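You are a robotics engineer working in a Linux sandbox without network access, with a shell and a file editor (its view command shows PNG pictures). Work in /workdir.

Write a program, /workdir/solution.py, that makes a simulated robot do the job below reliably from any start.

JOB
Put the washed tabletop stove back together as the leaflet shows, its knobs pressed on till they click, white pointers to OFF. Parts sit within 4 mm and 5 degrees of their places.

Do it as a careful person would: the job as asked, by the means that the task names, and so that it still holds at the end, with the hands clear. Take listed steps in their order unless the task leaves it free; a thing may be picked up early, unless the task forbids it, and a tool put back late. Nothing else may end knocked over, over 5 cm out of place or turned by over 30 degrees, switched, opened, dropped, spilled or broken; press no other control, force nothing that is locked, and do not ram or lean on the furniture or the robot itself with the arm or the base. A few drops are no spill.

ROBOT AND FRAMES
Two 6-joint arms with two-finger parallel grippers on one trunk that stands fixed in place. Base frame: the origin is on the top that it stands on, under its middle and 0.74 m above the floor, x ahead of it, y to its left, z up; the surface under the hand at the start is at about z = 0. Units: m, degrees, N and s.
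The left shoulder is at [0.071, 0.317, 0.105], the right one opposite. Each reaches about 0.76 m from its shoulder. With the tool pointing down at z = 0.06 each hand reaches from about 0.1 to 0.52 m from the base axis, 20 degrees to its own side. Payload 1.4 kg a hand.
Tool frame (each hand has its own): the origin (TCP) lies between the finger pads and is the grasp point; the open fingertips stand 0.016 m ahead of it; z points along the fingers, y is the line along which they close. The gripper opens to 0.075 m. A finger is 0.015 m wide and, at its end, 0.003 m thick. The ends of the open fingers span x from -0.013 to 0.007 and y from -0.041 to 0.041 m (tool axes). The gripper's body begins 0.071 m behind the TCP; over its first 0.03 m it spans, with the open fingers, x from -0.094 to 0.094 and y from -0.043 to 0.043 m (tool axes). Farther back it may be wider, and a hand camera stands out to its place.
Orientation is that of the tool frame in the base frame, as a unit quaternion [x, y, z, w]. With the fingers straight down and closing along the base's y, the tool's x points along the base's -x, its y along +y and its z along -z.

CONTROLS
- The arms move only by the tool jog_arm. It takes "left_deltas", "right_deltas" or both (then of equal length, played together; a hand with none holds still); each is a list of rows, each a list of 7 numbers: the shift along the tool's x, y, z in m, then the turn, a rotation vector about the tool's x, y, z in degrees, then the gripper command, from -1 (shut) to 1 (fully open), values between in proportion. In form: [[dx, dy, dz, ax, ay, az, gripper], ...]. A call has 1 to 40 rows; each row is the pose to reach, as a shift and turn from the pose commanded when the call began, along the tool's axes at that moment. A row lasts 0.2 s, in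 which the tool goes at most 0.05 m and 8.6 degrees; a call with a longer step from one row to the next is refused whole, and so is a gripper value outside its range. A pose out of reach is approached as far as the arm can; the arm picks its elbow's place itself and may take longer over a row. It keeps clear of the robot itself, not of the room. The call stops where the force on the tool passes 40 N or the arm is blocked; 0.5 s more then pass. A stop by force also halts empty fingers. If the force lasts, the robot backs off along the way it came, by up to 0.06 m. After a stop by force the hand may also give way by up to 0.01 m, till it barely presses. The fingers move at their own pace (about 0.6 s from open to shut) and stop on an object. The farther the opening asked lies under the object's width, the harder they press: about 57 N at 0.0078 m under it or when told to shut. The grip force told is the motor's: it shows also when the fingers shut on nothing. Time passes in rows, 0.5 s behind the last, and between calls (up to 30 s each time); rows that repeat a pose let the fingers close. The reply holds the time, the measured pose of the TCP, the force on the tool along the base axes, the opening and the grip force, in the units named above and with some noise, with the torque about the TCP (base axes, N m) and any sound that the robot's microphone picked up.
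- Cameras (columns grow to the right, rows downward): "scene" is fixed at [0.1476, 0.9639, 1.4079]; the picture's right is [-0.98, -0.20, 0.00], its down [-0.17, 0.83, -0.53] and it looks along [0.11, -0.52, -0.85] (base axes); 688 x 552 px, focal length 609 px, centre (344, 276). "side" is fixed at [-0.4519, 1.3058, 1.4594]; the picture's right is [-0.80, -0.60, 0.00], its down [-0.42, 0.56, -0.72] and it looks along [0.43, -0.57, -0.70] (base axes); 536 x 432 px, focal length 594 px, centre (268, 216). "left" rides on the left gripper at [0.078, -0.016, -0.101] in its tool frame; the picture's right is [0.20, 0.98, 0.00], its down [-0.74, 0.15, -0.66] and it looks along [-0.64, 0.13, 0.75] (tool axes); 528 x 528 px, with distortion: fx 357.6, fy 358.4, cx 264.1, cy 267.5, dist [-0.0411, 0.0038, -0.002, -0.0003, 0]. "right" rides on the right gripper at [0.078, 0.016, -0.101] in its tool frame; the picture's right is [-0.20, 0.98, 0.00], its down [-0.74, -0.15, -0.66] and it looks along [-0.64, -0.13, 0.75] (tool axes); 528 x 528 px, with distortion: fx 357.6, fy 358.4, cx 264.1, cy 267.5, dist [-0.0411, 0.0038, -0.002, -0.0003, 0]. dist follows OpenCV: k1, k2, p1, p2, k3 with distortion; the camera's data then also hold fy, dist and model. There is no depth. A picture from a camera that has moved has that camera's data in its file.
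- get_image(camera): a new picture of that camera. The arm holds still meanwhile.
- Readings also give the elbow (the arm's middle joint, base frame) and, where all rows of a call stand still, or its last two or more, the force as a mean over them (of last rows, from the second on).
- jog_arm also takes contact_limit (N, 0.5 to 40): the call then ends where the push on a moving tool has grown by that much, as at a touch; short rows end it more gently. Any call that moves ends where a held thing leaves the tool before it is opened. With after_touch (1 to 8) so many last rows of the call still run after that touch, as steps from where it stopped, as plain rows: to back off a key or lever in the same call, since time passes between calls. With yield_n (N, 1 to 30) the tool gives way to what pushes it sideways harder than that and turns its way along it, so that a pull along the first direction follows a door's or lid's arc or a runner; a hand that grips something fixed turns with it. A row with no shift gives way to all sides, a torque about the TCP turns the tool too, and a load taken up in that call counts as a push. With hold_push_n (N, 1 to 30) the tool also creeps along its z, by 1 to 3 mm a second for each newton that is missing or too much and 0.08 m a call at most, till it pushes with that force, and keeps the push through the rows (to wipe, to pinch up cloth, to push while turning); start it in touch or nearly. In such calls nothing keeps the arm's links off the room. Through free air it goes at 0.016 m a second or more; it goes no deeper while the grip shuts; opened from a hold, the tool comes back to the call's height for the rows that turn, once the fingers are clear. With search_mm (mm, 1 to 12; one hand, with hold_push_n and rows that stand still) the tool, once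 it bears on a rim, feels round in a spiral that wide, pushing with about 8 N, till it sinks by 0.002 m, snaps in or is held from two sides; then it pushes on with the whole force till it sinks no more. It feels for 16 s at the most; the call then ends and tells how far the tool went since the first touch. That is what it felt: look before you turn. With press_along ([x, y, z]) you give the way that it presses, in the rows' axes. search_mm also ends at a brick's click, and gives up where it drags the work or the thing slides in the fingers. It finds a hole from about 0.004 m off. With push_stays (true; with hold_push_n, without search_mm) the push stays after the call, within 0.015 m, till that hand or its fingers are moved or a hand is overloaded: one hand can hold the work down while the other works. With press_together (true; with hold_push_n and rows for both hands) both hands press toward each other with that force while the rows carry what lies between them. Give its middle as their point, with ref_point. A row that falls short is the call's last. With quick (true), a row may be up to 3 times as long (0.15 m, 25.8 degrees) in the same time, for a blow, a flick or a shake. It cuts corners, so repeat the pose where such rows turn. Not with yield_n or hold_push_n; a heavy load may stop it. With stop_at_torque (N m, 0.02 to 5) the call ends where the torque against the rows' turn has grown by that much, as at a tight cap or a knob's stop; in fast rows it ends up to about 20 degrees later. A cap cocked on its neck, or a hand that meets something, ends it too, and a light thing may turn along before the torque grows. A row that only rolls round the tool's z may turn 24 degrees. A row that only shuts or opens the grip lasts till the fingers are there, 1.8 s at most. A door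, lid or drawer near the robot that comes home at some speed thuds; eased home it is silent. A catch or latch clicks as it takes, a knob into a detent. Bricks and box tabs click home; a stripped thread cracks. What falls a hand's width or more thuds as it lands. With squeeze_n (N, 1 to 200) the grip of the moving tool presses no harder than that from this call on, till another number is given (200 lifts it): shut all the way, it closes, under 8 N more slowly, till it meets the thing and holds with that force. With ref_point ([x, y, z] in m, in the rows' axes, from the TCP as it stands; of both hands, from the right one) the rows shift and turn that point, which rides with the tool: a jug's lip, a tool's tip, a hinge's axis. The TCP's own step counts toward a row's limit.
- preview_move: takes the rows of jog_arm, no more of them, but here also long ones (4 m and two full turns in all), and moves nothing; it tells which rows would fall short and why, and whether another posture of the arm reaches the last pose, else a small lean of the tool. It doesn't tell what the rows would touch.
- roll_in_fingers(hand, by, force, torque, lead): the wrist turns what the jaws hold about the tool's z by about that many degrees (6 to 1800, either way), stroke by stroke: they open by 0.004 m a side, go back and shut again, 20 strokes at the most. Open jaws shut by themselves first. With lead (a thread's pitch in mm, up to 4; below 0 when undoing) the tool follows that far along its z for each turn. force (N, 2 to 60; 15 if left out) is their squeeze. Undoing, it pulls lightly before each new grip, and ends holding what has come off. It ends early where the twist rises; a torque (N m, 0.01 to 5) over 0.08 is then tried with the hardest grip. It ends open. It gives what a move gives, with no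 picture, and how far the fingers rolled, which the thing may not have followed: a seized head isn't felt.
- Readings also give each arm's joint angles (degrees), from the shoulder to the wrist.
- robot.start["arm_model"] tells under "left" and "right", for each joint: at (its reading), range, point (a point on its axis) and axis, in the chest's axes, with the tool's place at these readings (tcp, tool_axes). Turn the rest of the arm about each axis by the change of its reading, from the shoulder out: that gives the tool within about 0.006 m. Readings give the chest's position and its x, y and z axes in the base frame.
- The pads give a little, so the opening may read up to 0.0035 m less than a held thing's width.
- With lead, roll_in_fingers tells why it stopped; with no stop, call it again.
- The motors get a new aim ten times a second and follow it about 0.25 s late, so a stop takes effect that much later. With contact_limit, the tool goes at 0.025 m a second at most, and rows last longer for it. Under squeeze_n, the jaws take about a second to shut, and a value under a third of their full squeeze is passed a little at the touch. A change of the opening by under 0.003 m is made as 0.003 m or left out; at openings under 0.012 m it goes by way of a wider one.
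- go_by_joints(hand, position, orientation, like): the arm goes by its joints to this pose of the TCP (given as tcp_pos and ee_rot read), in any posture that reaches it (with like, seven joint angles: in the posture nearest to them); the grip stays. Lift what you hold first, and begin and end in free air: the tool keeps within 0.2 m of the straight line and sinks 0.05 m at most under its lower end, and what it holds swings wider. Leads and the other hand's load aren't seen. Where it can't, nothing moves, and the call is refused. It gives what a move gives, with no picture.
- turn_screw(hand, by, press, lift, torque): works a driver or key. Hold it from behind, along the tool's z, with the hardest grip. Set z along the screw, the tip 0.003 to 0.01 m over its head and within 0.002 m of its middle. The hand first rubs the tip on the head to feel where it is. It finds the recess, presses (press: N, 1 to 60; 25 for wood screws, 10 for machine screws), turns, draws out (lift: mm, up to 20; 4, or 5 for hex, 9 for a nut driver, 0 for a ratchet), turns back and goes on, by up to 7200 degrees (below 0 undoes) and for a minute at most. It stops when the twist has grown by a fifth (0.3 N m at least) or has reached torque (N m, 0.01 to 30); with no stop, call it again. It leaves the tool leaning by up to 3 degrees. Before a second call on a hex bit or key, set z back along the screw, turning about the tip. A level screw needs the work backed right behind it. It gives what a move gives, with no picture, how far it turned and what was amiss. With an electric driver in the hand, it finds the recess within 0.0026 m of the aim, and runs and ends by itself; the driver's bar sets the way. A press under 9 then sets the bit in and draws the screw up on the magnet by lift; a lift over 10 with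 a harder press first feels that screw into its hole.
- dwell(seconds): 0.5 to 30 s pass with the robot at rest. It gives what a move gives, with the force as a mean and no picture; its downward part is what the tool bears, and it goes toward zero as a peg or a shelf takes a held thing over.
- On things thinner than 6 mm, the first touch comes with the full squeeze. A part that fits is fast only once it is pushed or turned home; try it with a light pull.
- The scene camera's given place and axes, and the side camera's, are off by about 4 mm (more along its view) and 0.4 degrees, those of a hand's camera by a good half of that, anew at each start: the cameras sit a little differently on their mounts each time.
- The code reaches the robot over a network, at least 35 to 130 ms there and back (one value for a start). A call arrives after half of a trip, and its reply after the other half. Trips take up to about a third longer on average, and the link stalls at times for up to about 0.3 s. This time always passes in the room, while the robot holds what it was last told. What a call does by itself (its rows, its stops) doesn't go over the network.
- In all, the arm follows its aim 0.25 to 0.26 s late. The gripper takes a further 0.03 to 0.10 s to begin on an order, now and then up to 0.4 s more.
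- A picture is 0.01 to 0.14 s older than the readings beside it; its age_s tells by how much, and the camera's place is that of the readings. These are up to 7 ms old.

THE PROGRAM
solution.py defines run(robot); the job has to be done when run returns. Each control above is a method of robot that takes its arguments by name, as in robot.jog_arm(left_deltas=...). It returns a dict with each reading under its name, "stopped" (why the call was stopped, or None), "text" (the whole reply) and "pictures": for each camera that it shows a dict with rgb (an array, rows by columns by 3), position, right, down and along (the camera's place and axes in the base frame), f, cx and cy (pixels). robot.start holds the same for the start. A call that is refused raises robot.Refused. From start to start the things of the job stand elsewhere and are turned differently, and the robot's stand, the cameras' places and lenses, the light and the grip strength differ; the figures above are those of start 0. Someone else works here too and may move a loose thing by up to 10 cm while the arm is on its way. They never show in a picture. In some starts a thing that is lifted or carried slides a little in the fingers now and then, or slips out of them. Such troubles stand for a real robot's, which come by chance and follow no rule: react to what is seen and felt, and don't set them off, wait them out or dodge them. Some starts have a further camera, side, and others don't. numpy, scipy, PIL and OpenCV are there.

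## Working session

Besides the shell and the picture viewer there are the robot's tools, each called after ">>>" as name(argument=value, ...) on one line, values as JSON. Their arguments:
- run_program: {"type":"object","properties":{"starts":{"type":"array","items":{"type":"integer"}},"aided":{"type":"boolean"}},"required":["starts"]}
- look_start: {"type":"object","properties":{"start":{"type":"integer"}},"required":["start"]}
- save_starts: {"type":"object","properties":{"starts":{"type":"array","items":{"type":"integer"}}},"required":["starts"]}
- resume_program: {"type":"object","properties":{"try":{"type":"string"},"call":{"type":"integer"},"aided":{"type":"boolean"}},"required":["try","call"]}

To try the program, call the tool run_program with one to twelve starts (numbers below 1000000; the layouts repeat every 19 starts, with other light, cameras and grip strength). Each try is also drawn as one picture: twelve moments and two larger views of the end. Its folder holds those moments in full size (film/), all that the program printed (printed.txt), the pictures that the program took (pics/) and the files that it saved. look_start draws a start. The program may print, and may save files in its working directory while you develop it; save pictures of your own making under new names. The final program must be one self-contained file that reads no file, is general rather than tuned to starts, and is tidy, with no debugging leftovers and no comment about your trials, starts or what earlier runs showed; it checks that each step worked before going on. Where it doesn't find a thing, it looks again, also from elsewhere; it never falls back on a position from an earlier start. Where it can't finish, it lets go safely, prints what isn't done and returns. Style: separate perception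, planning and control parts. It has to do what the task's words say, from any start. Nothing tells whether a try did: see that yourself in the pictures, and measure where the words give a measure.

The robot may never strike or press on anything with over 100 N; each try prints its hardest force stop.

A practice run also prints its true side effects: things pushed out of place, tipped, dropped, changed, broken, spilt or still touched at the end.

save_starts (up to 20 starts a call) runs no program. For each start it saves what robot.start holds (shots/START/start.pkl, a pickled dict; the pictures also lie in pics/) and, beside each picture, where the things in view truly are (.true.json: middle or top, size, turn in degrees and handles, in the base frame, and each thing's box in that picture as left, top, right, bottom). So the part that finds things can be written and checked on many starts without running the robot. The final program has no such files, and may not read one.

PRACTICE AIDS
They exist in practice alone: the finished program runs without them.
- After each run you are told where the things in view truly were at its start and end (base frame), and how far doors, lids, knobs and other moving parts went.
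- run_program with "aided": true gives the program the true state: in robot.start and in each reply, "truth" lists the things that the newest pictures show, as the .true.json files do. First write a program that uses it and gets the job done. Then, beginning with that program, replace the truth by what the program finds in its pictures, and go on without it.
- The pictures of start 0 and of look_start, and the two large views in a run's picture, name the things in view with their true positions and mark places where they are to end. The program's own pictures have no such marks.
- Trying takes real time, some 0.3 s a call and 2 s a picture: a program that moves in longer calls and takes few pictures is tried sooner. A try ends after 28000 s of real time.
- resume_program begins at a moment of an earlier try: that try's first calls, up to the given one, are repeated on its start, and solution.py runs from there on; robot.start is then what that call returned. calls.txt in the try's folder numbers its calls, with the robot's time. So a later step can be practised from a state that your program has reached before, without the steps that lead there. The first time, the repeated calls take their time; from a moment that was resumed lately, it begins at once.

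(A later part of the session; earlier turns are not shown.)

```bash
cd /workdir/src; cat g_control.py h_task.py
```

```text
# ======================================================================
# Control
# ======================================================================
class Setback(Exception):
    """A step didn't work; the caller may look again and repeat it."""


@contextlib.contextmanager
def going_on():
    """Tell of a setback, and go on behind the block."""
    try:
        yield
    except Setback as setback:
        print("Setback:", setback)


def read_pose(reply, name):
    return pose(Rotation.from_quat(reply[name + "_ee_rot"]).as_matrix(), reply[name + "_tcp_pos"])


def posture_of(reply, name):
    side = SIDE[name]
    j = np.array(reply[name + "_joint angles"]) * DEG
    rough = np.array([-side * j[0], j[1], j[3], j[4], -side * (j[5] - np.pi / 2), -side * j[6]])
    fine = inverse(side, read_pose(reply, name))
    return fine if abs(fine - rough).max() < 0.4 * DEG else rough


class Arm:
    """One arm's readings and commands, in the joint angles that its motors read."""
    LAG = np.array([0.25, 0.55, 0.5, 0.55, 0.4, 0.35]) * DEG     # how far friction keeps a joint behind
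    RUN_IN = 1.2 * DEG                                            # how far it must go to lag that steadily

    def __init__(self, robot, name):
        self.robot, self.name, self.side = robot, name, SIDE[name]
        self.clicked = False
        self.read(robot.start)
        self.aim = forward(self.side, self.q)
        self.aim_known = False
        self.opening = FULL_OPENING
        self.bias, self.sway = np.zeros(6), np.zeros((2, 6))
        self.command = self.q
        self.burden = None      # the guard's centre in the tool frame, while the arm bears it

    def read(self, reply):
        self.reply = reply
        self.q = posture_of(reply, self.name)
        self.width = reply[self.name + "_gripper_width"]
        self.clicked |= any(sound in str(reply.get("heard")) for sound in ("snap", "click"))

    def play(self, poses, openings=None, **options):
        """Send poses as rows of one call; returns why it was cut short, or None."""
        openings = np.full(len(poses), self.opening) if openings is None else openings
        steps = to_vector(inv(self.aim) @ np.asarray(poses)) * ([1] * 3 + [1 / DEG] * 3)
        rows = np.c_[steps, 2 * openings / FULL_OPENING - 1]
        try:
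            self.read(self.robot.jog_arm(**{self.name + "_deltas": rows.tolist()}, **options))
        except self.robot.Refused as refusal:
            raise Setback("a move was refused: %s" % refusal) from refusal
        self.aim = poses[-1]
        trouble = self.reply["stopped"] or ("out of reach" if "out of reach" in self.reply["text"] else None)
        if trouble or "hold_push_n" in options:
            self.aim, self.aim_known = forward(self.side, self.q), False
        return trouble

    def run(self, postures, **options):
        """Go through postures, a row each, with rows added where a step would be too long."""
        poses, self.command = [self.aim], postures[-1]
        if self.burden is not None:
            postures = postures - sag(self.side, postures, self.burden)
        for target in forward(self.side, np.clip(postures, JOINT_LOW - DEG, JOINT_HIGH + DEG)):
            origin, step = poses[-1], to_vector(inv(poses[-1]) @ target)
            count = int(max(norm(step[:3]) / 0.046, norm(step[3:]) / (8 * DEG))) + 1
            poses += [origin @ from_vector(step * (k + 1) / count) for k in range(count)]
        for k in range(1, len(poses), 40):
            stopped = self.play(poses[k:k + 40], **options)
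            if stopped:
                return stopped
        return None

    def travel(self, path, speed=1.0):
        """Follow a path of postures, starting and ending gently."""
        places = forward(self.side, path)
        steps = to_vector(inv(places[:-1]) @ places[1:])
        length = np.r_[0, np.cumsum(np.maximum.reduce([
            norm(steps[:, :3]) / 0.04, norm(steps[:, 3:]) / (7 * DEG),
            abs(np.diff(path, axis=0)).max(1) / (8 * DEG)]) + 1e-6)]
        count = int(length[-1] / speed) + 4
        pace = np.minimum(np.minimum(np.arange(1, count + 1), np.arange(count, 0, -1)), 4)
        marks = np.cumsum(pace) / pace.sum() * length[-1]
        rows = np.stack([np.interp(marks, length, column) for column in path.T], 1)
        self.must(self.run(np.vstack([rows, rows[-1:]])))

    def rehearse(self, path, gate, tolerance):
        """Rows that follow a path exactly from its row number gate on, in spite of friction and sag.

        The arm runs up to the gate until it arrives within the tolerance, and ends at the first row.
        """
        way = np.where(path[-1] >= path[gate], 1, -1)
        fade = np.clip(1 - np.arange(len(path)) / (gate - 1), 0, 1)[:, None]
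        lacking = np.maximum(self.RUN_IN - (path[gate - 1] - path[0]) * way, 0)
        rows = path + way * (self.LAG - lacking * fade)
        rows = np.vstack([rows[0] - 2 * way * self.LAG, rows])
        self.bias = np.zeros(6)
        for attempt in range(4):
            self.must(self.run(np.vstack([rows[:1], rows[:gate + 2], rows[gate + 1]]) + self.bias))
            miss = to_vector(inv(forward(self.side, path[gate])) @ forward(self.side, self.q))
            back = rows[gate::-2] + self.bias
            self.bias += (path[gate] - self.q) * (1 if attempt == 0 else 0.7)
            self.must(self.run(np.vstack([back, rows[0] + self.bias])))
            if norm(miss[:3]) + 0.03 * norm(miss[3:]) < tolerance:
                break
        return rows + self.bias

    def follow(self, path):
        """Go along a short path, each joint led by its lag."""
        lead = np.sign(np.gradient(path, axis=0)) * self.LAG
        self.must(self.run((path + lead + self.bias)[np.r_[:len(path), -1]]))

    def weave(self, path, free=0):
        """Go to and fro through postures.

        The first free ones touch nothing, and teach how to hit each side; else the last lesson holds.
        """
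        if free:
            self.sway = np.array([self.command - self.q] * 2)
        for k, (before, q) in enumerate(zip([self.q, *path], path)):
            self.must(self.run(np.linspace(self.command, q + np.sign(q - before) * self.LAG + self.sway[k % 2], 5)[1:]))
            if k < free:
                self.sway[k % 2 if k else slice(None)] += 0.7 * (q - self.q)

    def press(self, down, force):
        """Push straight along a direction in the tool frame."""
        self.play([self.aim] * 12, hold_push_n=force, press_along=list(down))
        print("   press", self.reply["stopped"], self.reply.get("heard"))

    def feel_round(self, down, reach):
        """Push gently along a direction in the tool frame, circling until the load sinks in."""
        self.play([self.aim] * 6, hold_push_n=6, search_mm=reach / MM, press_along=list(down))
        print("   feel", self.reply["stopped"], self.reply.get("heard"))

    def must(self, trouble):
        if trouble:
            raise Setback("the %s arm was held up: %s" % (self.name, trouble))

    def grip(self, opening):
        self.opening = float(np.clip(opening, 0, FULL_OPENING))
        self.play([self.aim] * 4)

    def shut(self, width):
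        """Grip something of a width, in small steps so that the first finger there doesn't flick it away."""
        openings = np.repeat(np.arange(self.opening, max(width - 0.007, 0.012), -0.004), 2)
        self.play([self.aim] * len(openings), openings)
        self.grip(0)

    def open_wide(self):
        if self.opening < FULL_OPENING:
            self.grip(FULL_OPENING)

    def holds(self, width, slack=0.004):
        """Whether the shut fingers have something of about this width between them."""
        return self.opening == 0 and self.width > 0.0008 and abs(self.width - width) < slack

    def rezero(self):
        """In free air, make the commanded pose known again after a stop or a push."""
        here = forward(self.side, self.q)
        try:
            self.read(self.robot.go_by_joints(
                hand=self.name, position=here[:3, 3].tolist(),
                orientation=Rotation.from_matrix(here[:3, :3]).as_quat().tolist(),
                like=list(self.reply[self.name + "_joint angles"])))
        except self.robot.Refused:
            return
        self.aim, self.aim_known = here, True


# ======================================================================
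# Task
# ======================================================================
class Workshop:
    """The robot together with what it knows of the table: moving about, and looking."""
    DRIFT = 0.0012      # how far a calibrated camera may be from where it is believed to be

    def __init__(self, robot):
        self.robot = robot
        self.arms = {name: Arm(robot, name) for name in SIDE}
        self.samples = robot.start["pictures"]
        self.mounts = {name: inv(read_pose(robot.start, name)) @ camera_pose(self.samples[name]) for name in SIDE}
        self.calibration = self.uncalibrated(self.samples["scene"])
        self.things = []
        self.parked = set()
        self.unseen = {}
        self.tried = []

    def uncalibrated(self, picture):
        """A calibration that knows only roughly where a fixed camera's picture has the stove."""
        return Calibration(self.mounts, guess_stove(View(picture, Lens(picture), camera_pose(picture))))

    @property
    def stove(self):
        return self.calibration.stove

    @property
    def floor(self):
        """The height that hands keep above, for the sake of parts that haven't been found."""
        return 0.095 if self.lacking([GUARD]) else 0.06

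    def model(self, arm):
        return self.calibration.arms[arm.name]

    def tool(self, arm):
        return self.model(arm).tool(arm.q)

    def other(self, arm):
        return self.arms["left" if arm.name == "right" else "right"]

    def lens(self, arm):
        return Lens(self.samples[arm.name], self.model(arm).mount, arm.width)

    def bodies(self, without=None):
        return fixtures(self.stove) + fittings(self.stove) + self.covers(without)

    def covers(self, without=None):
        return [(thing.kind.shape, thing.frame) for thing in self.things if thing is not without]

    def space(self, arm, without=None, alone=False):
        """The room that an arm has; if it is to be alone, with the other arm taken as parked."""
        other = self.other(arm)
        q = parking(self.space(other)) if alone and other.name not in self.parked else other.q
        return Space(self.model(arm), self.bodies(without), arm_points(other.side, q), self.floor, self.tried)

    def nearest_arm(self, point):
        return min(self.arms.values(), key=lambda arm: norm(point - arm_base(arm.side)))

    def on_stove(self, point):
        return (abs(apply(inv(self.stove), point))[:2] < [PLATE_DEPTH / 2 + 0.005, PLATE_WIDTH / 2 + 0.005]).all()

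    def beneath(self, frame):
        """Where a part would lie if it fell straight down."""
        return upright(frame, PLATE_HEIGHT if self.on_stove(frame[:3, 3]) else TABLE_LEVEL)

    # ------------------------------------------------------------------ moving
    def park(self, arm):
        if arm.name not in self.parked:
            self.drive(arm, parking(self.space(arm)))
            self.parked.add(arm.name)

    def park_both(self):
        for arm in sorted(self.arms.values(), key=lambda arm: abs(self.tool(arm)[1, 3])):
            self.park(arm)

    def move(self, arm, goal, load=None, without=None):
        """Take an arm through free air to a posture, the other arm out of its way first."""
        self.park(self.other(arm))
        self.drive(arm, goal, load, without)

    def drive(self, arm, goal, load=None, without=None):
        self.parked.discard(arm.name)
        if not arm.aim_known:
            arm.rezero()
        path = self.space(arm, without).route(arm.q, goal, arm.width, load)
        if path is None:
            raise Setback("no way was found for the %s arm" % arm.name)
        arm.travel(path, 1.0 if load is None else 0.6)

    def postures(self, arm, tools):
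        path, room = self.model(arm).joints(tools)
        if room.min() < -DEG:
            raise Setback("a move is out of the %s arm's reach" % arm.name)
        return path

    def line(self, arm, tool, heights):
        """Postures with the tool at these heights above a pose."""
        return self.postures(arm, pose(pos=np.outer(heights, UP)) @ tool)

    def lift(self, arm, height):
        """Raise the hand straight up by a height, or as far as the arm can."""
        path, room = self.model(arm).joints(pose(pos=np.outer(np.linspace(0, height, 8)[1:], UP)) @ self.tool(arm))
        gap = own_gap(arm.side, np.vstack([arm.q, path]), arm.width)
        path = path[np.minimum.accumulate((room > -DEG) & (gap[1:] > min(gap[0], 0) - 0.002))]
        if len(path):
            arm.follow(np.vstack([arm.q, path]))

    # ------------------------------------------------------------------ looking
    def picture(self, arm, doubt=None, fewest=np.inf):
        """A view from the hand's camera.

        With a doubt, its pose is set right by the stove in it; if that shows at least the fewest
        words, the calibration learns from it.
        """
        picture = self.robot.get_image(camera=arm.name)["pictures"][arm.name]
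        read_camera = camera_pose(picture)
        view = View(picture, self.lens(arm), self.model(arm).camera(arm.q, read_camera))
        if doubt:
            if arm.width > FULL_OPENING - 0.0005:
                self.calibration.add_fingertips(arm.name, view)
            seen, information, words = sight_stove(view, self.stove, doubt, self.covers())
            stove_in_camera = inv(view.frame) @ seen
            if words >= fewest:
                self.calibration.add(arm.name, arm.q, read_camera, stove_in_camera, information)
            view.frame = self.stove @ inv(stove_in_camera)
        return view

    def calibrate(self, arm, count=8):
        """Look at the stove's lettering from postures as unlike each other as can be."""
        used = []
        for _ in range(2 * count):
            sightings = len(self.calibration.sightings[arm.name])
            if sightings >= count:
                break
            model, words = self.model(arm), apply(self.stove, [place for _, place in LETTERING])
            targets = apply(self.stove, [[STEM_X + 0.02, k * BURNER_PITCH / 2, 0] for k in range(-2, 3)])
            q = np.vstack([viewpoints(model, target, [0.2, 0.25, 0.3]) for target in targets])
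            seen = coverage(model, self.lens(arm), q, words, 25, 0.4).sum(1)
            weights = [1, 1, 1, 1, 1, 0.4]
            novelty = np.min([norm((q - old) * weights) for old in used], 0) if used else 0.2 * seen
            posture = first_clear(self.space(arm, alone=True), q,
                                  np.where(seen >= 5, -novelty - 0.03 * seen, np.inf), arm.width)
            if posture is None:
                break
            used.append(posture)
            self.move(arm, posture)
            self.picture(arm, 0.02 if sightings < 2 else 0.008 if sightings < 5 else 0.005, 5 if sightings < 2 else 4)
        if len(self.calibration.sightings[arm.name]) < 3:
            raise Setback("the %s hand's camera doesn't find the stove" % arm.name)

    def look_at(self, arm, target, distance=0.18, earlier=(), alone=True):
        """A steep view of a point from about a distance, and from elsewhere than the earlier views.

        If the arm isn't to be alone, the other one stays where it is.
        """
        model = self.model(arm)
        aimed, others = viewpoints(model, target, [0.18, 0.21, 0.24, 0.28, 0.33]), overviews(model)
        q = np.vstack([aimed, others[coverage(model, self.lens(arm), others, target[None], 40, 0.6)[:, 0]]])
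        eyes = (model.tool(q) @ model.mount)[:, :3, 3]
        costs = (4 * abs(norm(target - eyes) - distance) + abs(np.arccos(unit(eyes - target)[:, 2]) - 0.45)
                 + 0.2 * abs(q[:, 5]) + (np.arange(len(q)) >= len(aimed))
                 + sum(np.clip(1 - norm(eyes - view.eye) / 0.1, 0, 1) for view in earlier))
        posture = first_clear(self.space(arm, alone=alone), q, costs, FULL_OPENING, 0.015)
        if posture is None:
            raise Setback("the %s arm can't get a look at a place" % arm.name)
        arm.open_wide()
        (self.move if alone else self.drive)(arm, posture)
        return self.picture(arm, self.DRIFT if target[2] > PLATE_HEIGHT and self.on_stove(target) else None, 4)

    def look_twice(self, arm, target, distance, alone=True):
        """Two views of a point, from different sides."""
        first = self.look_at(arm, target, distance, alone=alone)
        return [first, self.look_at(arm, target, distance, [first], alone)]

    def table_points(self, arm):
        """Places beside the stove that the arm can reach."""
        x, y = (grid.ravel() for grid in np.meshgrid(np.arange(-0.27, 0.31, 0.03), np.arange(0.25, 0.68, 0.03)))
        points = np.c_[x + self.stove[0, 3], y * arm.side + self.stove[1, 3], 0 * x + BOARD_HEIGHT]
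        reach = norm((points - arm_base(arm.side))[:, :2])
        return points[(reach > 0.07) & (reach < 0.69)]

    def sweep(self, arm, most):
        """Views over the table on an arm's side, of those places first that have been shown least."""
        points, q = self.table_points(arm), overviews(self.model(arm))
        worth = self.unseen.get(arm.name, np.ones(1))
        worth = self.unseen[arm.name] = np.resize(worth, len(points)) / worth.max()
        shown = coverage(self.model(arm), self.lens(arm), q, points, 35, 0.45)
        for _ in range(most):
            gain = shown @ worth
            posture = first_clear(self.space(arm, alone=True), q, np.where(gain > 0, -gain, np.inf), arm.width)
            if posture is None or (worth > 0.1).mean() < 0.03:
                return
            chosen = norm(q - posture).argmin()
            worth[shown[chosen]] *= 0.15
            shown[chosen] = False
            self.move(arm, posture)
            yield self.picture(arm)

    # ------------------------------------------------------------------ keeping track of the parts
    def lacking(self, kinds):
        return [kind for kind in kinds if sum(thing.kind is kind for thing in self.things) < len(kind.seats)]

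    def has_room(self, thing):
        """Whether a part could really be there, clear of stove, leaflet, walls and robot."""
        least = 0.4 * min(thing.kind.radius, 0.02)
        return all(shape.distance(apply(inv(frame), [thing.middle]))[0] > (0 if shape is CASING else least)
                   for shape, frame in fixtures(self.stove))

    def is_gone(self, view, thing):
        covers, ray = self.bodies(thing), thing.middle - view.eye
        if norm(ray) > 0.33 or -unit(ray)[2] < 0.6 or share_in_view(view, thing.kind, thing.frame, covers) < 0.85:
            return False
        again = track(view, thing.kind, thing.frame, [0.005] * 3 + [0.05] * 3, covers, 8)
        return again.score < 0.5 or not has_hue(view, thing.kind, again.frame)

    def take_stock(self, view):
        """Bring the list of the parts that lie beside the stove up to date with a view."""
        screens = [(CASING, self.stove)] + [(thing.kind.shape, thing.frame) for thing in self.things
                                            if thing.kind is GUARD or self.on_stove(thing.middle)]
        found = [thing for thing in find_parts(view, TABLE_LEVEL, screens) if self.has_room(thing)]
        for old in list(self.things):
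            lying = old.kind is not GUARD and not self.on_stove(old.middle)
            if lying and not any(overlap(old, new) for new in found) and self.is_gone(view, old):
                self.things.remove(old)
        for new in found:
            rivals = [old for old in self.things if old.seat is None and overlap(old, new)]
            if all(old.doubtful or merit(new) > merit(old) - 0.08 for old in rivals):
                self.things = [old for old in self.things if old not in rivals] + [new]

    def spot(self, view, kind, last=None):
        """Look in a view for an unlisted part of a kind, lying anyhow; last is where it may have fallen."""
        others = [thing for thing in self.things if not thing.doubtful]
        covers = fixtures(self.stove) + fittings(self.stove) + [(other.kind.shape, other.frame) for other in others]
        starts = [] if last is None else [last]
        for level in (TABLE_LEVEL, PLATE_HEIGHT + 0.008):
            places = np.vstack([seeds(view, kind.family, level, covers[:2]), rim_seeds(view, kind, level)])
            starts += [shift(*place) for place in places if self.on_stove(place) == (level > PLATE_HEIGHT)
                       and (last is None or norm(place - last[:3, 3]) < 0.14)]
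        fits = [fit_fallen(view, kind, start, covers) for start in starts]
        fits = [thing for thing in fits if well_seen(view, thing, covers) and self.has_room(thing)
                and not any(mistakable(view, thing, other) for other in others)]
        if fits:
            self.things.append(max(fits, key=lambda thing: thing.score))

    def survey(self, kinds, views_per_arm, closely=False):
        """Look over the table on both sides until parts of all the kinds are known."""
        for arm in sorted(self.arms.values(), key=lambda arm: arm.name in self.parked):
            views = []
            for view in self.sweep(arm, views_per_arm):
                self.take_stock(view)
                views.append(view)
                for kind in self.lacking(kinds) if closely else ():
                    self.spot(view, kind)
                if not self.lacking(kinds):
                    return
            guard = find_guard(views, BOARD_HEIGHT) if self.lacking([GUARD]) else None
            if guard is not None:
                self.things.append(Thing(GUARD, guard))
            if not self.lacking(kinds):
                return

    def search(self, kind):
        """Look for a missing part: round the stove, then on it, then round it more closely."""
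        self.survey([kind], 6)
        if kind is GUARD:
            return
        for y in BURNERS.values():
            if self.lacking([kind]):
                target = apply(self.stove, [0, y * BURNER_PITCH, 0.01])
                self.spot(self.look_at(self.nearest_arm(target), target, 0.26), kind)
        if self.lacking([kind]):
            self.survey([kind], 6, closely=True)

    def locate(self, thing, arm):
        """Look closely where a part is believed to be, and round there; returns it as found, or None."""
        if thing.kind is GUARD:
            return self.locate_guard(thing)
        thing.doubtful, views, found = True, [], []
        kin = [other for other in self.things if other.kind is thing.kind and other is not thing]
        for distance in (0.16 + 1.1 * thing.kind.radius, 0.3):
            views.append(self.look_at(arm, thing.middle, distance, views))
            for examine in (self.take_stock, functools.partial(self.spot, kind=thing.kind, last=thing.frame)):
                if not found:
                    examine(views[-1])
                    found = [new for new in self.things if new.kind is thing.kind and new is not thing
                             and not any(norm(new.middle - other.middle) < new.kind.radius for other in kin)]
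            if found:
                break
        if thing in self.things:
            self.things.remove(thing)
        return min(found, key=lambda new: norm(new.middle - thing.middle), default=None)

    def see_guard(self, thing, distance=0.21):
        """The guard as two views of either end show it."""
        ends = sorted(apply(thing.frame, [[0, y, 0.05] for y in (-0.195, 0.195)]),
                      key=lambda end: self.nearest_arm(end).name in self.parked)
        views = [view for end in ends for view in self.look_twice(self.nearest_arm(end), end, distance)]
        sight = guard_on_stove if self.on_stove(thing.middle) else standing_guard
        seen = sight(views, thing.frame, self.bodies(thing))
        print("   guard", round(seen.score, 2), show(inv(thing.frame) @ seen.frame))
        return seen

    def locate_guard(self, thing):
        seen = self.see_guard(thing)
        self.things.remove(thing)
        if seen.score < 0.35:
            return None
        self.things.append(seen)
        return seen

    def rests(self, thing, views):
        """Whether a part rests at its pose. The given views are tried first, and new ones are added to them."""
        kind, bodies, tries = thing.kind, self.bodies(thing), []
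        if kind is GUARD:
            return self.guard_rests(thing)
        waiting = [view for view in views if norm(view.eye - thing.middle) < 0.3 and view.shows(thing.middle, 0)]
        for _ in range(len(waiting) + 2):
            if not waiting:
                waiting = [self.look_at(self.nearest_arm(thing.middle), thing.middle, 0.16 + kind.radius, tries)]
                views += waiting
            tries.append(waiting.pop())
            seen = track(tries[-1], kind, thing.frame, [0.003] * 3 + [0.1] * 3, bodies, 8)
            print("   rests", round(seen.score, 2), show(inv(thing.frame) @ seen.frame))
            if rests_at(seen, thing.frame):
                return True
        return False

    def guard_rests(self, thing):
        """Whether the guard stands at its pose; if it doesn't, it is listed where it is seen."""
        for distance in (0.21, 0.27):
            seen = self.see_guard(thing, distance)
            if rests_at(seen, thing.frame):
                return True
        thing.frame = seen.frame
        return False
```

```bash
cd /workdir/src; cat i_job.py; cat ../dev.py ../tail4.py ../only_pick.py ../lib.py
```

```text
@dataclasses.dataclass
class Load:
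    """A part in a hand."""
    thing: Thing
    hold: np.ndarray        # its pose in the tool frame
    width: float
    origin: np.ndarray      # where it was taken from


class Handler:
    """Picks parts up and sets them down with one arm, checking each move by sight and feel."""

    def __init__(self, shop, arm):
        self.shop, self.arm = shop, arm

    def rise(self, kind):
        self.shop.lift(self.arm, hover_height(kind))

    def let_go(self, kind, width):
        self.arm.grip(open_for(width))
        self.rise(kind)

    def hover_over(self, thing, plan):
        """Go over a part and fit the planned grip to a picture from there; returns how far that moved it."""
        shop, arm, kind = self.shop, self.arm, thing.kind
        arm.open_wide()
        shop.move(arm, shop.postures(arm, shift(z=hover_height(kind)) @ plan.tool))
        seen = self.see_under(shop.picture(arm), thing)
        print("   under", round(seen.score, 2), show(inv(thing.frame) @ seen.frame))
        if seen.score < 0.45:
            thing.doubtful = True
            raise Setback("the %s isn't under the hand" % kind.name)
        frame, moved = settled(seen, thing.frame), norm(seen.middle - thing.middle)
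        plan.tool, thing.frame = frame @ inv(thing.frame) @ plan.tool, frame
        return moved

    def see_under(self, view, thing):
        return track(view, thing.kind, thing.frame, [0.005] * 3 + [0.04] * 3, self.shop.bodies(thing), 12)

    def pick(self, thing, plan):
        shop, arm, kind = self.shop, self.arm, thing.kind
        tip = apply(inv(thing.frame) @ plan.tool, finger_points(plan.width, 1))[:, 2].min()
        heights, gate = descent(hover_height(kind), kind.height - tip + 0.005, 0)
        arm.grip(open_for(plan.width))
        rows = arm.rehearse(shop.line(arm, plan.tool, heights), gate, 0.0015)
        thing.doubtful = True
        trouble = arm.run(np.vstack([rows, rows[-1]]))
        short = (inv(plan.tool) @ shop.tool(arm))[:3, 3]
        print("   reach", short * 1e3)
        if trouble or norm(short) > 0.006:
            self.rise(kind)
            raise Setback("the fingers didn't get down to the %s" % kind.name)
        arm.shut(plan.width)
        print("   width", arm.width)
        if not arm.holds(plan.width):
            self.let_go(kind, plan.width)
            raise Setback("the fingers missed the %s" % kind.name)
        hold = centred(inv(shop.tool(arm)) @ thing.frame, plan.hold)
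        return Load(thing, hold, plan.width, thing.frame)

    def nudge(self, thing, tool, way):
        """Push a part along the table with the shut fingers."""
        shop, arm, hover = self.shop, self.arm, hover_height(thing.kind)
        arm.grip(0)
        shop.tried.append(tool)
        shop.move(arm, shop.postures(arm, shift(z=hover) @ tool))
        heights, gate = descent(hover, thing.kind.height, 0)
        rows = arm.rehearse(shop.line(arm, tool, heights), gate, 0.003)
        thing.frame, thing.doubtful = shift(*0.7 * way) @ thing.frame, True
        with going_on():
            arm.must(arm.run(rows))
            arm.follow(shop.postures(arm, pose(pos=np.outer(np.linspace(0, 1, 16), way)) @ tool))
            print("   nudged", (shop.tool(arm) - shift(*way) @ tool)[:3, 3] * 1e3)
        self.rise(thing.kind)

    def feel_hold(self, load):
        if not self.arm.holds(load.width):
            raise Setback("the %s has slipped" % load.thing.kind.name)

    def see_hold(self, load):
        """Take a picture, and measure in it how the part lies in the fingers."""
        self.feel_hold(load)
        view, tool, thing = self.shop.picture(self.arm), self.shop.tool(self.arm), load.thing
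        seen = track_held(view, thing.kind, tool, load.hold)
        print("   hold", round(seen.score, 2), show(inv(tool @ load.hold) @ seen.frame))
        if seen.score < 0.4:
            raise Setback("the %s can't be made out in the hand" % thing.kind.name)
        thing.frame, load.hold = seen.frame, inv(tool) @ seen.frame
        return view

    def carry(self, load, targets, costs=0.0):
        """Take the load over that one of the targets which suits the hand best, and return it."""
        shop, arm, kind = self.shop, self.arm, load.thing.kind
        floor = apply(targets[0], outline(kind))[:, 2].min() - 0.003
        costs = costs + tool_costs(shop.space(arm, load.thing, alone=True), targets @ inv(load.hold),
                                   open_for(load.width), hover_height(kind), floor, caution=0)
        if not np.isfinite(costs.min()):
            raise Setback("the %s can't be set down as it is held" % kind.name)
        target = targets[costs.argmin()]
        hover = shop.postures(arm, shift(z=hover_height(kind)) @ target @ inv(load.hold))
        shop.move(arm, hover, apply(load.hold, outline(kind)), load.thing)
        return target

    def lower(self, load, target, lead):
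        """Bring the load straight down until it rests."""
        heights, gate = descent(hover_height(load.thing.kind), lead + 0.005, -0.003)
        rows = self.arm.rehearse(self.shop.line(self.arm, target @ inv(load.hold), heights), gate, 0.0006)
        self.arm.must(self.arm.run(np.vstack([rows, rows[-1]])))

    def height_over(self, load, target):
        print("   down", show(inv(target) @ self.shop.tool(self.arm) @ load.hold))
        return (self.shop.tool(self.arm) @ load.hold - target)[2, 3]

    def put(self, load, place, guided):
        """Bring the load to a seat, over what guides it there, or to a free place; returns its pose at rest."""
        return self.insert(load, place) if guided else self.set_down(load, place)

    def set_down(self, load, place, look=True):
        target = self.carry(load, *tipped(load.thing.kind, place, load.hold))
        if look:
            self.see_hold(load)
        self.lower(load, target, 0.002)
        self.let_go(load.thing.kind, load.width)
        return upright(target, place[2, 3])

    def insert(self, load, seat):
        """Bring the load home on a seat and let go; returns the seat as the hand's camera has it."""
        kind = load.thing.kind
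        for attempt in range(4):
            target = self.carry(load, alike(kind, seat))
            target = self.sighted(self.see_hold(load), kind, target)
            if self.slip_on(load, target, attempt):
                self.let_go(kind, load.width)
                return target
            self.rise(kind)
        raise Setback("the %s doesn't go home" % kind.name)

    def sighted(self, view, kind, seat):
        """A seat's pose as a view has the stove, and what the part goes onto there."""
        shop = self.shop
        drifted = sight_stove(view, shop.stove, shop.DRIFT, shop.covers())[0] @ inv(shop.stove) @ seat
        seen = sight_seat(view, kind, drifted, shop.bodies()) if kind.guide else None
        print("   seat", (drifted - seat)[:3, 3] * 1e3, None if seen is None else (seen - seat)[:3, 3] * 1e3)
        return drifted if seen is None else seen

    def slip_on(self, load, target, attempt):
        """Lower a round part over its guide, feeling for it if it catches; knobs are pressed till they click."""
        arm, kind = self.arm, load.thing.kind
        arm.clicked = False
        self.lower(load, target, kind.lead)
        down = -self.shop.tool(arm)[2, :3]
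        if self.height_over(load, target) > kind.lead / 2:
            arm.feel_round(down, 0.003 + 0.001 * attempt)
        if self.height_over(load, target) > kind.lead / 2:
            return False
        for force in (22, 30) if kind is KNOB else ():
            if not arm.clicked:
                arm.press(down, force)
        return arm.clicked or kind is not KNOB

    def ways_out(self, load, stops):
        """How a load may be put down after a setback: at a stop, back where it was, or where it is."""
        return ([functools.partial(self.put, load, *stop) for stop in stops[:1]]
                + [functools.partial(self.set_down, load, load.origin, look) for look in (True, False)]
                + [functools.partial(self.touch_down, load)])

    def unload(self, load, stops):
        """Get the hand empty after a setback."""
        arm, thing = self.arm, load.thing
        for way in self.ways_out(load, stops):
            if arm.holds(load.width, 0.02):
                with going_on():
                    self.rise(thing.kind)
                    thing.frame = way()
                    return
        thing.frame = self.shop.beneath(self.shop.tool(arm) @ load.hold)
        self.let_go(thing.kind, load.width)

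    def touch_down(self, load):
        """Lower the load where it is until it meets something, and let go."""
        shop, arm = self.shop, self.arm
        frame = shop.tool(arm) @ load.hold
        drop = apply(frame, outline(load.thing.kind))[:, 2].min() - shop.beneath(frame)[2, 3]
        arm.run(shop.line(arm, shop.tool(arm), np.linspace(0, -drop, 12)), contact_limit=10)
        frame = shop.tool(arm) @ load.hold
        self.let_go(load.thing.kind, load.width)
        return frame


class GuardHandler(Handler):
    """Handles the wind guard. It is too long for the holding hand's camera, so the other hand watches."""

    def see_under(self, view, thing):
        line = [swings(end, 0.012, 0) for end in (GUARD.radius, -GUARD.radius)]
        return sight_guard([view], TRIM, thing.frame, 2 * line, self.shop.bodies(thing))

    def pick(self, thing, plan):
        load = super().pick(thing, plan)
        self.arm.burden = apply(load.hold, UP * GUARD.height / 2)
        return load

    def let_go(self, kind, width):
        self.arm.burden = None
        super().let_go(kind, width)

    def see_hold(self, load):
        self.feel_hold(load)
        load.thing.frame = self.shop.tool(self.arm) @ load.hold

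    def ways_out(self, load, stops):
        return [functools.partial(self.touch_down, load)]

    def insert(self, load, seat):
        for attempt in range(8):
            with going_on():
                load.hold = load.hold @ inv(self.carry(load, alike(GUARD, seat))) @ seat
                self.thread(load, seat, attempt)
                self.let_go(GUARD, load.width)
                return seat
            self.feel_hold(load)
            self.rise(GUARD)
        raise Setback("the wind guard doesn't go home")

    def thread(self, load, seat, attempt):
        """Work the guard into its clips, the end at the other hand first.

        Later attempts are watched from elsewhere, and aim the second end a little aside.
        """
        distance, aside = 0.21 + 0.03 * (attempt % 3), 1.5 * (attempt // 2) * (-1) ** attempt
        self.watch(load, seat, distance)
        self.arm.weave(self.postures(load, seat, FIRST_END_IN), 8)
        across, _, height = self.watch(load, seat, distance)[0]
        if abs(across) > 0.0035 or height > 0.022:
            raise Setback("the guard's first end missed its clip")
        self.arm.weave(self.postures(load, seat, SECOND_END_IN + [0, aside, 0, 0, 0]))
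        across, _, height = self.watch(load, seat, distance).T
        if abs(across).max() > 0.005 or height.max() > 0.014:
            raise Setback("the guard's second end missed its clip")

    def postures(self, load, seat, marks):
        """Postures that take the guard through marks; it leans a little if the arm can't reach them otherwise."""
        frames = guard_poses(seat, -self.arm.side, marks)
        for lean in np.array([0, -1.5, -3, -4.5]) * DEG:
            path, room = self.shop.model(self.arm).joints(frames @ pose(rot_y(lean)) @ inv(load.hold))
            if room.min() > 0:
                return path
        raise Setback("the clips are out of the %s arm's reach" % self.arm.name)

    def watch(self, load, seat, distance):
        """Measure with both hands' cameras how the guard is held; returns where its ends are."""
        shop, arm, thing, first = self.shop, self.arm, load.thing, -self.arm.side
        self.see_hold(load)
        views = shop.look_twice(shop.other(arm), apply(shop.stove, CLIP_VIEW * [1, first, 1]), distance, alone=False)
        views.append(shop.picture(arm, shop.DRIFT))
        seen = guard_in_hand(views, thing.frame, inv(load.hold)[1, 3], first * GUARD.radius, shop.bodies(thing))
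        print("   both", round(seen.score, 2), show(inv(thing.frame) @ seen.frame), guard_ends(seat, first, seen.frame).ravel() * 1e3)
        if seen.score < 0.42:
            raise Setback("the wind guard can't be made out in the hand")
        thing.frame, load.hold = seen.frame, inv(shop.tool(arm)) @ seen.frame
        return guard_ends(seat, first, seen.frame)


class Assembly:
    """Puts the parts on the stove, step by step as the leaflet shows."""
    ROUNDS = 5      # times that the work is taken up, with a look over the stove after each
    PATIENCE = 5    # transfers that may be begun for one seat in a round
    AWKWARD = 14    # a part whose transfer costs more is first pushed to a better place

    def __init__(self, robot):
        self.shop = Workshop(robot)
        self.spots, self.holders = [], []

    def prepare(self):
        """Find the stove and calibrate the arms on it, then look for the parts."""
        shop = self.shop
        for camera in 2 * [name for name in shop.samples if name not in SIDE]:
            with going_on():
                shop.park_both()
                for arm in shop.arms.values():
                    shop.calibrate(arm)
                break
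            with going_on():
                shop.park_both()
            shop.calibration = shop.uncalibrated(shop.robot.get_image(camera=camera)["pictures"][camera])
        else:
            raise Setback("the stove wasn't found")
        with going_on():
            shop.survey(KINDS, 8)
        self.spots = board_spots(shop.things)
        self.holders = [dataclasses.replace(thing) for thing in self.loose(GUARD)]

    def build(self, steps=STEPS):
        for _ in range(self.ROUNDS):
            with going_on():
                for kinds in steps:
                    for kind, seat in self.far_to_near(kinds):
                        self.fill(kind, seat)
            with going_on():
                self.inspect()
            if not self.open_seats(sum(steps, [])):
                return

    def inspect(self):
        """Look over the parts that aren't hidden; one that isn't on its seat counts as loose again."""
        print("   inspect")
        seated, views = [thing for thing in self.shop.things if thing.seat is not None], []
        for thing in sorted(seated, key=lambda thing: thing.middle[1]):
            hidden = thing.kind in [BOWL] + RINGS and any(
                0.004 < (other.frame - thing.frame)[2, 3] and norm(other.middle - thing.middle) < 0.04 for other in seated)
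            if not hidden and not self.shop.rests(thing, views):
                thing.seat, thing.doubtful = None, True

    def finish(self):
        """Take the hands clear, and tell what is left undone."""
< truncated lines 317-321 >
...sing) if missing else "The stove is back together.")

    def open_seats(self, kinds):
        taken = [(thing.kind, thing.seat) for thing in self.shop.things]
        return [(kind, k) for kind in kinds for k in range(len(kind.seats)) if (kind, k) not in taken]

    def loose(self, kind):
        return [thing for thing in self.shop.things if thing.kind is kind and thing.seat is None]

    def far_to_near(self, kinds):
        """The open seats, farthest from where the parts lie first, so that the nearer ones can serve as stops."""
        supply = np.mean([thing.middle for kind in kinds for thing in self.loose(kind)] or [np.zeros(3)], 0)
        return sorted(self.open_seats(kinds), key=lambda seat: -norm(
            (self.shop.stove @ seat[0].seats[seat[1]])[:3, 3] - supply))

    def stops(self, thing, seat):
        """Where a part may be set down on its way, and whether it goes over a guide there."""
        shop, kind = self.shop, thing.kind
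        if kind is GUARD:
            return []
        if kind.is_wide:
            places = [shop.stove @ kind.seats[k] for _, k in self.open_seats([kind]) if k != seat]
        else:
            places = [shop.stove @ pose(rot_z(yaw * DEG), (-0.066, y * BURNER_PITCH, 0))
                      for y in (-0.5, 0.5) for yaw in range(0, 360, 45 if kind is KNOB else 360)]
        others = [other for other in shop.things if other.seat is None and other is not thing]
        stops = [(place, kind.is_wide) for place in places
                 if not any(overlap(other, Thing(kind, place)) for other in others)]
        spots = free_spots(self.spots, kind, others + self.holders + [thing])
        return stops + [(place, False) for place in spots]

    def plan(self, thing, seat, arms=tuple(SIDE)):
        spaces = {name: self.shop.space(arm, thing, alone=True) for name, arm in self.shop.arms.items()}
        return plan_transfer(spaces, thing, self.shop.stove @ thing.kind.seats[seat], self.stops(thing, seat), arms)

    def fill(self, kind, seat):
        """Get a part onto a seat, looking again and starting over after each setback."""
        for _ in range(self.PATIENCE):
            with going_on():
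                self.transfer(kind, seat)
            if (kind, seat) not in self.open_seats([kind]):
                return
        raise Setback("no %s could be put on" % kind.name)

    def choose(self, kind, seat):
        """The part to move next and the hand for it; what lies on the stove or on other parts goes first."""
        shop = self.shop
        for thing in self.loose(kind):
            if thing.doubtful and thing in shop.things:
                shop.locate(thing, shop.nearest_arm(thing.middle))
        if shop.lacking([kind]):
            shop.search(kind)
        things = [thing for thing in self.loose(kind) if shop.on_stove(thing.middle)] or self.loose(kind)
        if not things:
            raise Setback("no %s can be found" % kind.name)
        options = [(plan.cost - 200 * thing.middle[2], shop.arms[plan.arm], thing) if plan
                   else (np.inf, shop.nearest_arm(thing.middle), thing)
                   for thing in things for plan in [self.plan(thing, seat)]]
        _, arm, thing = min(options, key=lambda option: option[0])
        return thing, (GuardHandler if kind is GUARD else Handler)(shop, arm)

    def line_up(self, hand, thing, seat):
        """Hover over a part until a picture from there confirms the grip that is planned.

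        A part that lies awkwardly is pushed to a better place instead; then there is no plan yet.
        """
        shop = self.shop
        for _ in range(4):
            plan = self.plan(thing, seat, [hand.arm.name])
            cost = plan.cost if plan else np.inf
            if cost > self.AWKWARD and thing.kind is not GUARD and not shop.on_stove(thing.middle):
                push = plan_nudge(shop.space(hand.arm, thing, alone=True), thing, cost + 3)
                print("   nudge", cost, push and push[1] * 1e3)
                if push:
                    hand.nudge(thing, *push)
                    return None
            if plan is None:
                thing.doubtful = True
                raise Setback("the %s can't be gripped" % thing.kind.name)
            shop.tried.append(plan.tool)
            if hand.hover_over(thing, plan) < 0.008:
                return plan
        raise Setback("the %s doesn't hold still in the pictures" % thing.kind.name)

    def transfer(self, kind, seat):
        """Move one part one leg of its way to a seat."""
        shop = self.shop
        thing, hand = self.choose(kind, seat)
        if not shop.on_stove(thing.middle):
            thing = shop.locate(thing, hand.arm)
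        if thing is None:
            raise Setback("the %s isn't where it was" % kind.name)
        plan = self.line_up(hand, thing, seat)
        if plan is None:
            return
        print(" >", kind.name, seat, plan.arm, "final" if plan.final else "stop", "cost %.1f" % plan.cost, "lean %.0f" % (np.arccos(min(1, -plan.tool[2, 2])) / DEG))
        load = hand.pick(thing, plan)
        shop.tried.pop()
        try:
            hand.rise(kind)
            hand.see_hold(load)
            thing.frame = hand.put(load, plan.target, plan.guided)
        except Setback as setback:
            print("Setback:", setback)
            shop.tried.append(shop.tool(hand.arm))
            hand.unload(load, self.stops(thing, seat))
            return
        hand.arm.open_wide()
        if not shop.rests(thing, [] if kind is GUARD else [shop.picture(hand.arm)]):
            raise Setback("the %s doesn't rest as it should" % kind.name)
        thing.doubtful = False
        if plan.final:
            thing.frame, thing.seat = shop.stove @ kind.seats[seat], seat


def run(robot):
    job = Assembly(robot)
    with going_on():
        job.prepare()
        job.build()
    job.finish()


# ---------------------------------------------------------------- dev logging
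import pickle as _pk, time as _tm, sys as _sys, traceback as _tb
class _Log:
    def __init__(s, r):
        s.r = r; s.start = r.start; s.Refused = r.Refused; s.f = open('log.pk', 'wb'); s.n = 0; s.truth = r.start.get('truth'); s.put('start', {}, r.start); s.clock = 0
    def put(s, name, kw, rep):
        d = dict(rep); d['pictures'] = {k: {**p, 'rgb': cv2.imencode('.png', p['rgb'])[1]} for k, p in rep.get('pictures', {}).items()}
        _pk.dump((name, kw, d), s.f); s.f.flush()
    def note(s, name, **kw): _pk.dump(('note', name, kw), s.f); s.f.flush()
    def __getattr__(s, name):
        def call(**kw):
            try: rep = getattr(s.r, name)(**kw)
            except s.r.Refused as e: print('REFUSED', name, str(e)[:200]); _pk.dump(('refused', kw, str(e)), s.f); raise
            s.n += 1; s.put(name, kw, rep); s.truth = rep.get('truth', s.truth); s.clock = rep.get('clock', s.clock)
            if rep.get('stopped'): print('  STOP', s.n, rep['stopped'])
            return rep
        return call
def _instrument(robot,job):
    w=job.shop; g=globals(); pic=w.picture; trk=g['track']; reh=Arm.rehearse; run_=Arm.run
    def picture(arm,*a,**k):
        v=pic(arm,*a,**k); v.n=robot.n; robot.note('view',frame=v.frame,arm=arm.name,width=arm.width,mount=w.model(arm).mount,tool=w.tool(arm),stove=w.stove,n=robot.n,tag=_sys._getframe(1).f_code.co_name,things=[(t.kind.name,t.frame,t.seat) for t in w.things]); return v
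    def track(view,kind,frame,*a,**k):
        r=trk(view,kind,frame,*a,**k); robot.note('track',n=view.n,kind=kind.name,prior=frame,frame=r.frame,score=r.score,tag=_sys._getframe(1).f_code.co_name); return r
    def run(s,rows,**k):
        r=run_(s,rows,**k); robot.note('run',n=robot.n,arm=s.name,last=np.array(rows)[-1],q=s.q,tag=_sys._getframe(1).f_code.co_name); return r
    def rehearse(s,path,gate,tol,*a):
        robot.note('rehearse',n=robot.n,arm=s.name,path=path,gate=gate,tol=tol); return reh(s,path,gate,tol,*a)
    w.picture=picture; g['track']=track; Arm.rehearse=rehearse; Arm.run=run
def show(f):
    return (to_vector(f) * ([1e3] * 3 + [1 / DEG] * 3)).round(1)
def run(robot):
    robot=_Log(robot); t0=_tm.process_time(); job=Assembly(robot); w=job.shop; np.set_printoptions(precision=1,suppress=True,linewidth=150)
    out=open('dev.txt','w'); real=print
    def pr(*a):
        real('%3d'%robot.n,*a,file=out,flush=True)
        if not str(a[0]).startswith(' '): real(robot.n,*a)
    globals()['print']=pr
    _instrument(robot,job)
    try:
        with going_on():
            job.prepare(); print(' lacking',[k.name for k in w.lacking(KINDS)],len(w.things))
            job.build(_STEPS)
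        job.finish()
    except Exception: print(_tb.format_exc(limit=-3))
    print('cpu',round(_tm.process_time()-t0),'clock',robot.clock)
_STEPS=STEPS
_prep=Assembly.prepare
def _prepare(self):
    global _STEPS
    _prep(self); w=self.shop
    near=[t for t in w.things if t.kind is KNOB and norm((t.middle-arm_base(1))[:2])<0.15]
    _STEPS=[[KNOB]] if near and w.stove[0,3]<0.29 else [RINGS]
Assembly.prepare=_prepare
import glob,sys,os,pickle,json,time
for _f in sorted(glob.glob('/workdir/src/[a-z]_*.py')): exec(compile(open(_f).read(),_f,'exec'))
from mont import mont
np.set_printoptions(precision=2,suppress=True,linewidth=180)
def bgr(a): return np.ascontiguousarray(a[...,::-1]).astype('u1')
def overlay(v,items,ctr=None,half=70,z=3,gam=0.75,col=(0,255,0),step=0.002):
    if ctr is None: x0=y0=0; size=tuple(int(k*z) for k in v.lens.size)
    else: x0,y0=(np.round(v.project(np.array(ctr)))-half).astype(int); size=(int(2*half*z),)*2
    A=np.array([[z,0,-(x0-0.5)*z-0.5],[0,z,-(y0-0.5)*z-0.5]],float)
    im=cv2.warpAffine(bgr((v.rgb/255.)**gam*255),A,size,flags=cv2.INTER_CUBIC)
    for it in items:
        P,_=visible_edges(v,it[0],it[1],step)
        for p in v.project(P)@A[:,:2].T+A[:,2]: cv2.circle(im,tuple(np.round(p).astype(int)),1 if z>1.5 else 0,it[2] if len(it)>2 else col,-1)
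    return im
def read_pose(d,h): return pose(Rotation.from_quat(d[h+'_ee_rot']).as_matrix(),d[h+'_tcp_pos'])
def oldlog(run):
    L=pickle.load(open(f'/workdir/runs/{run}/log.pkl','rb')); out=[]
    mounts={h:inv(read_pose(L[0],h))@camera_pose(L[0]['pics'][h]) for h in SIDE}
    for d in L:
        if 'left_tcp_pos' in d: last=d
        if d['kind']=='pic' and d['cam'] in SIDE:
            h=d['cam']; out.append((h,inverse(SIDE[h],read_pose(last,h)),d['pics'][h],last[h+'_gripper_width']))
    return L[0],mounts,out
def readlog(run):
    out=[]
    with open(glob.glob(f'/workdir/runs/{run}*')[0]+'/log.pk','rb') as f:
        while True:
            try: out.append(pickle.load(f))
            except Exception: return out
def decode(p): return {**p,'rgb':cv2.imdecode(p['rgb'],1)}
def truth_things(ts):
    out=[]
    for t in ts:
        for k in KINDS:
            if k.name in t['name']:
                yaw=(t['yaw']+(90 if k in(KNOB,GUARD) else 0))*DEG; th=Thing(k,pose(rot_z(yaw),np.array(t['centre'])-UP*k.height/2)); th.tilt=t['tilt']; out.append(th)
    return out
def shot(i):
    s=pickle.load(open(f'/workdir/shots/{i}/start.pkl','rb')); ts={}
    for f in glob.glob(f'/workdir/shots/{i}/pics/*.true.json'):
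        for t in json.load(open(f))['things']: ts[t['name'],tuple(t['centre'])]=t
    return s,list(ts.values())
def true_stove(ts):
    t=[t for t in ts if 'tabletop stove' in t['name']][0]; return pose(rot_z((t['yaw']+90)*DEG),[*t['centre'][:2],PLATE_HEIGHT])@shift(-0.007)
def dataset(run):
    L=readlog(run); cal=[e[2] for e in L if e[0]=='note' and e[1]=='cal'][0]; V=[]; ts={}
    for e in L:
        if e[0]=='get_image' or e[0]=='start':
            for t in e[2].get('truth',[]): ts[t['name'],tuple(t['centre'])]=t
        if e[0]=='get_image': last=e[2]
        if e[0]=='note' and e[1]=='view':
            n=e[2]; h=n['arm']; p=decode(last['pictures'][h]); m=ArmModel(SIDE[h],cal['mounts'][h],cal['errors'][h])
            v=View(p,Lens(p,m.mount,n['width']),n['frame']); v.tag=n['tag']; v.arm=h; V.append(v)
    ts=list(ts.values()); fix=cal['stove']@inv(true_stove(ts)); th=truth_things(ts)
    for t in th: t.frame=(fix if run.startswith('008') else shift(*(cal['stove']-true_stove(ts))[:3,3]))@t.frame
    return cal,V,th
RUNS=['008_start3']+[f'009_start{i}' for i in (39,40,42,43,47,53)]
def runviews(run):
    L=readlog(run); V=[]; s=L[0][2]
    for e in L:
        if e[0]=='get_image': last=e[2]
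        if e[0]=='note' and e[1]=='view':
            n=e[2]; h=n['arm']; p=decode(last['pictures'][h]); v=View(p,Lens(p,n['mount'],n['width']),n['frame']); v.note=n; v.n=n['n']; v.tag=n['tag']; v.arm=h; v.truth=last.get('truth'); V.append(v)
    return L,V
KN={k.name:k for k in KINDS}
def believed(v): return [Thing(KN[k],f,seat=s) for k,f,s in v.note['things']]
def showviews(spec,z=0.75,cols=4,out='v/a.png'):
    ims=[]
    for run,ns in spec:
        L,V=runviews(run)
        for n in ns:
            v=min(V,key=lambda v:abs(v.n-n)); im=overlay(v,[(t.kind.shape,t.frame) for t in believed(v)],z=z,step=0.004)
            cv2.putText(im,f'{run[-2:]}:{v.n} {v.tag}',(20,14),0,0.45,(0,255,255),1); ims.append(im)
    mont(ims,out,cols)
def model_from(V,h):
    """arm errors refitted from logged (q, tool) pairs"""
    from scipy.optimize import least_squares
    vs=[v for v in V if v.arm==h][-12:]; q=np.array([v.q for v in vs]); T=np.array([v.note['tool'] for v in vs])
    def f(e):
        g=to_vector(inv(ArmModel(SIDE[h],vs[0].note['mount'],e).tool(q))@T); return np.r_[(g/([0.0005]*3+[0.002]*3)).ravel(),(e-ArmModel.USUAL)/ArmModel.SPREAD]
    return ArmModel(SIDE[h],vs[0].note['mount'],least_squares(f,ArmModel.USUAL,x_scale=ArmModel.SPREAD).x)
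_rv=runviews
def runviews(run):
    L,V=_rv(run); last=L[0][2]; Q={}; n=0
    for e in L:
        if e[0] not in('note','start','refused'):
            n+=1
            if 'left_tcp_pos' in e[2]: last=e[2]
            Q[n]=last
    for v in V: v.reply=Q[v.n]; v.q=posture_of(v.reply,v.arm)
    return L,V
def mkview(t):
    l=Lens.__new__(Lens); l.__dict__=t[1]; return View({'rgb':t[0]},l,t[2])

def scatter(panels,path='v/a.png',size=480):
    ims=[]
    for x,y,c,title in panels:
        im=np.full((size,size,3),255,np.uint8); x,y=np.array(x,float),np.array(y,float)
        lo=np.floor(np.array([x.min(),y.min()])/10)*10; hi=np.ceil(np.array([x.max(),y.max()])/10)*10
        f=lambda a,b:(int(30+(a-lo[0])/(hi[0]-lo[0])*(size-40)),int(size-20-(b-lo[1])/(hi[1]-lo[1])*(size-40)))
        st=10 if (hi-lo).max()<=120 else 20
        for g in np.arange(lo[0],hi[0]+1,st): cv2.line(im,f(g,lo[1]),f(g,hi[1]),(225,)*3); cv2.putText(im,'%d'%g,(f(g,0)[0]-8,size-6),0,0.3,(0,0,0))
        for g in np.arange(lo[1],hi[1]+1,st): cv2.line(im,f(lo[0],g),f(hi[0],g),(225,)*3); cv2.putText(im,'%d'%g,(2,f(0,g)[1]+3),0,0.3,(0,0,0))
        for a,b,k in zip(x,y,c): cv2.circle(im,f(a,b),2,[(255,0,0),(0,160,0),(0,0,255),(0,160,200),(200,0,200)][int(k)%5],-1)
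        cv2.putText(im,title,(40,12),0,0.4,(0,0,0)); ims.append(im)
    cv2.imwrite(path,np.hstack(ims))
```

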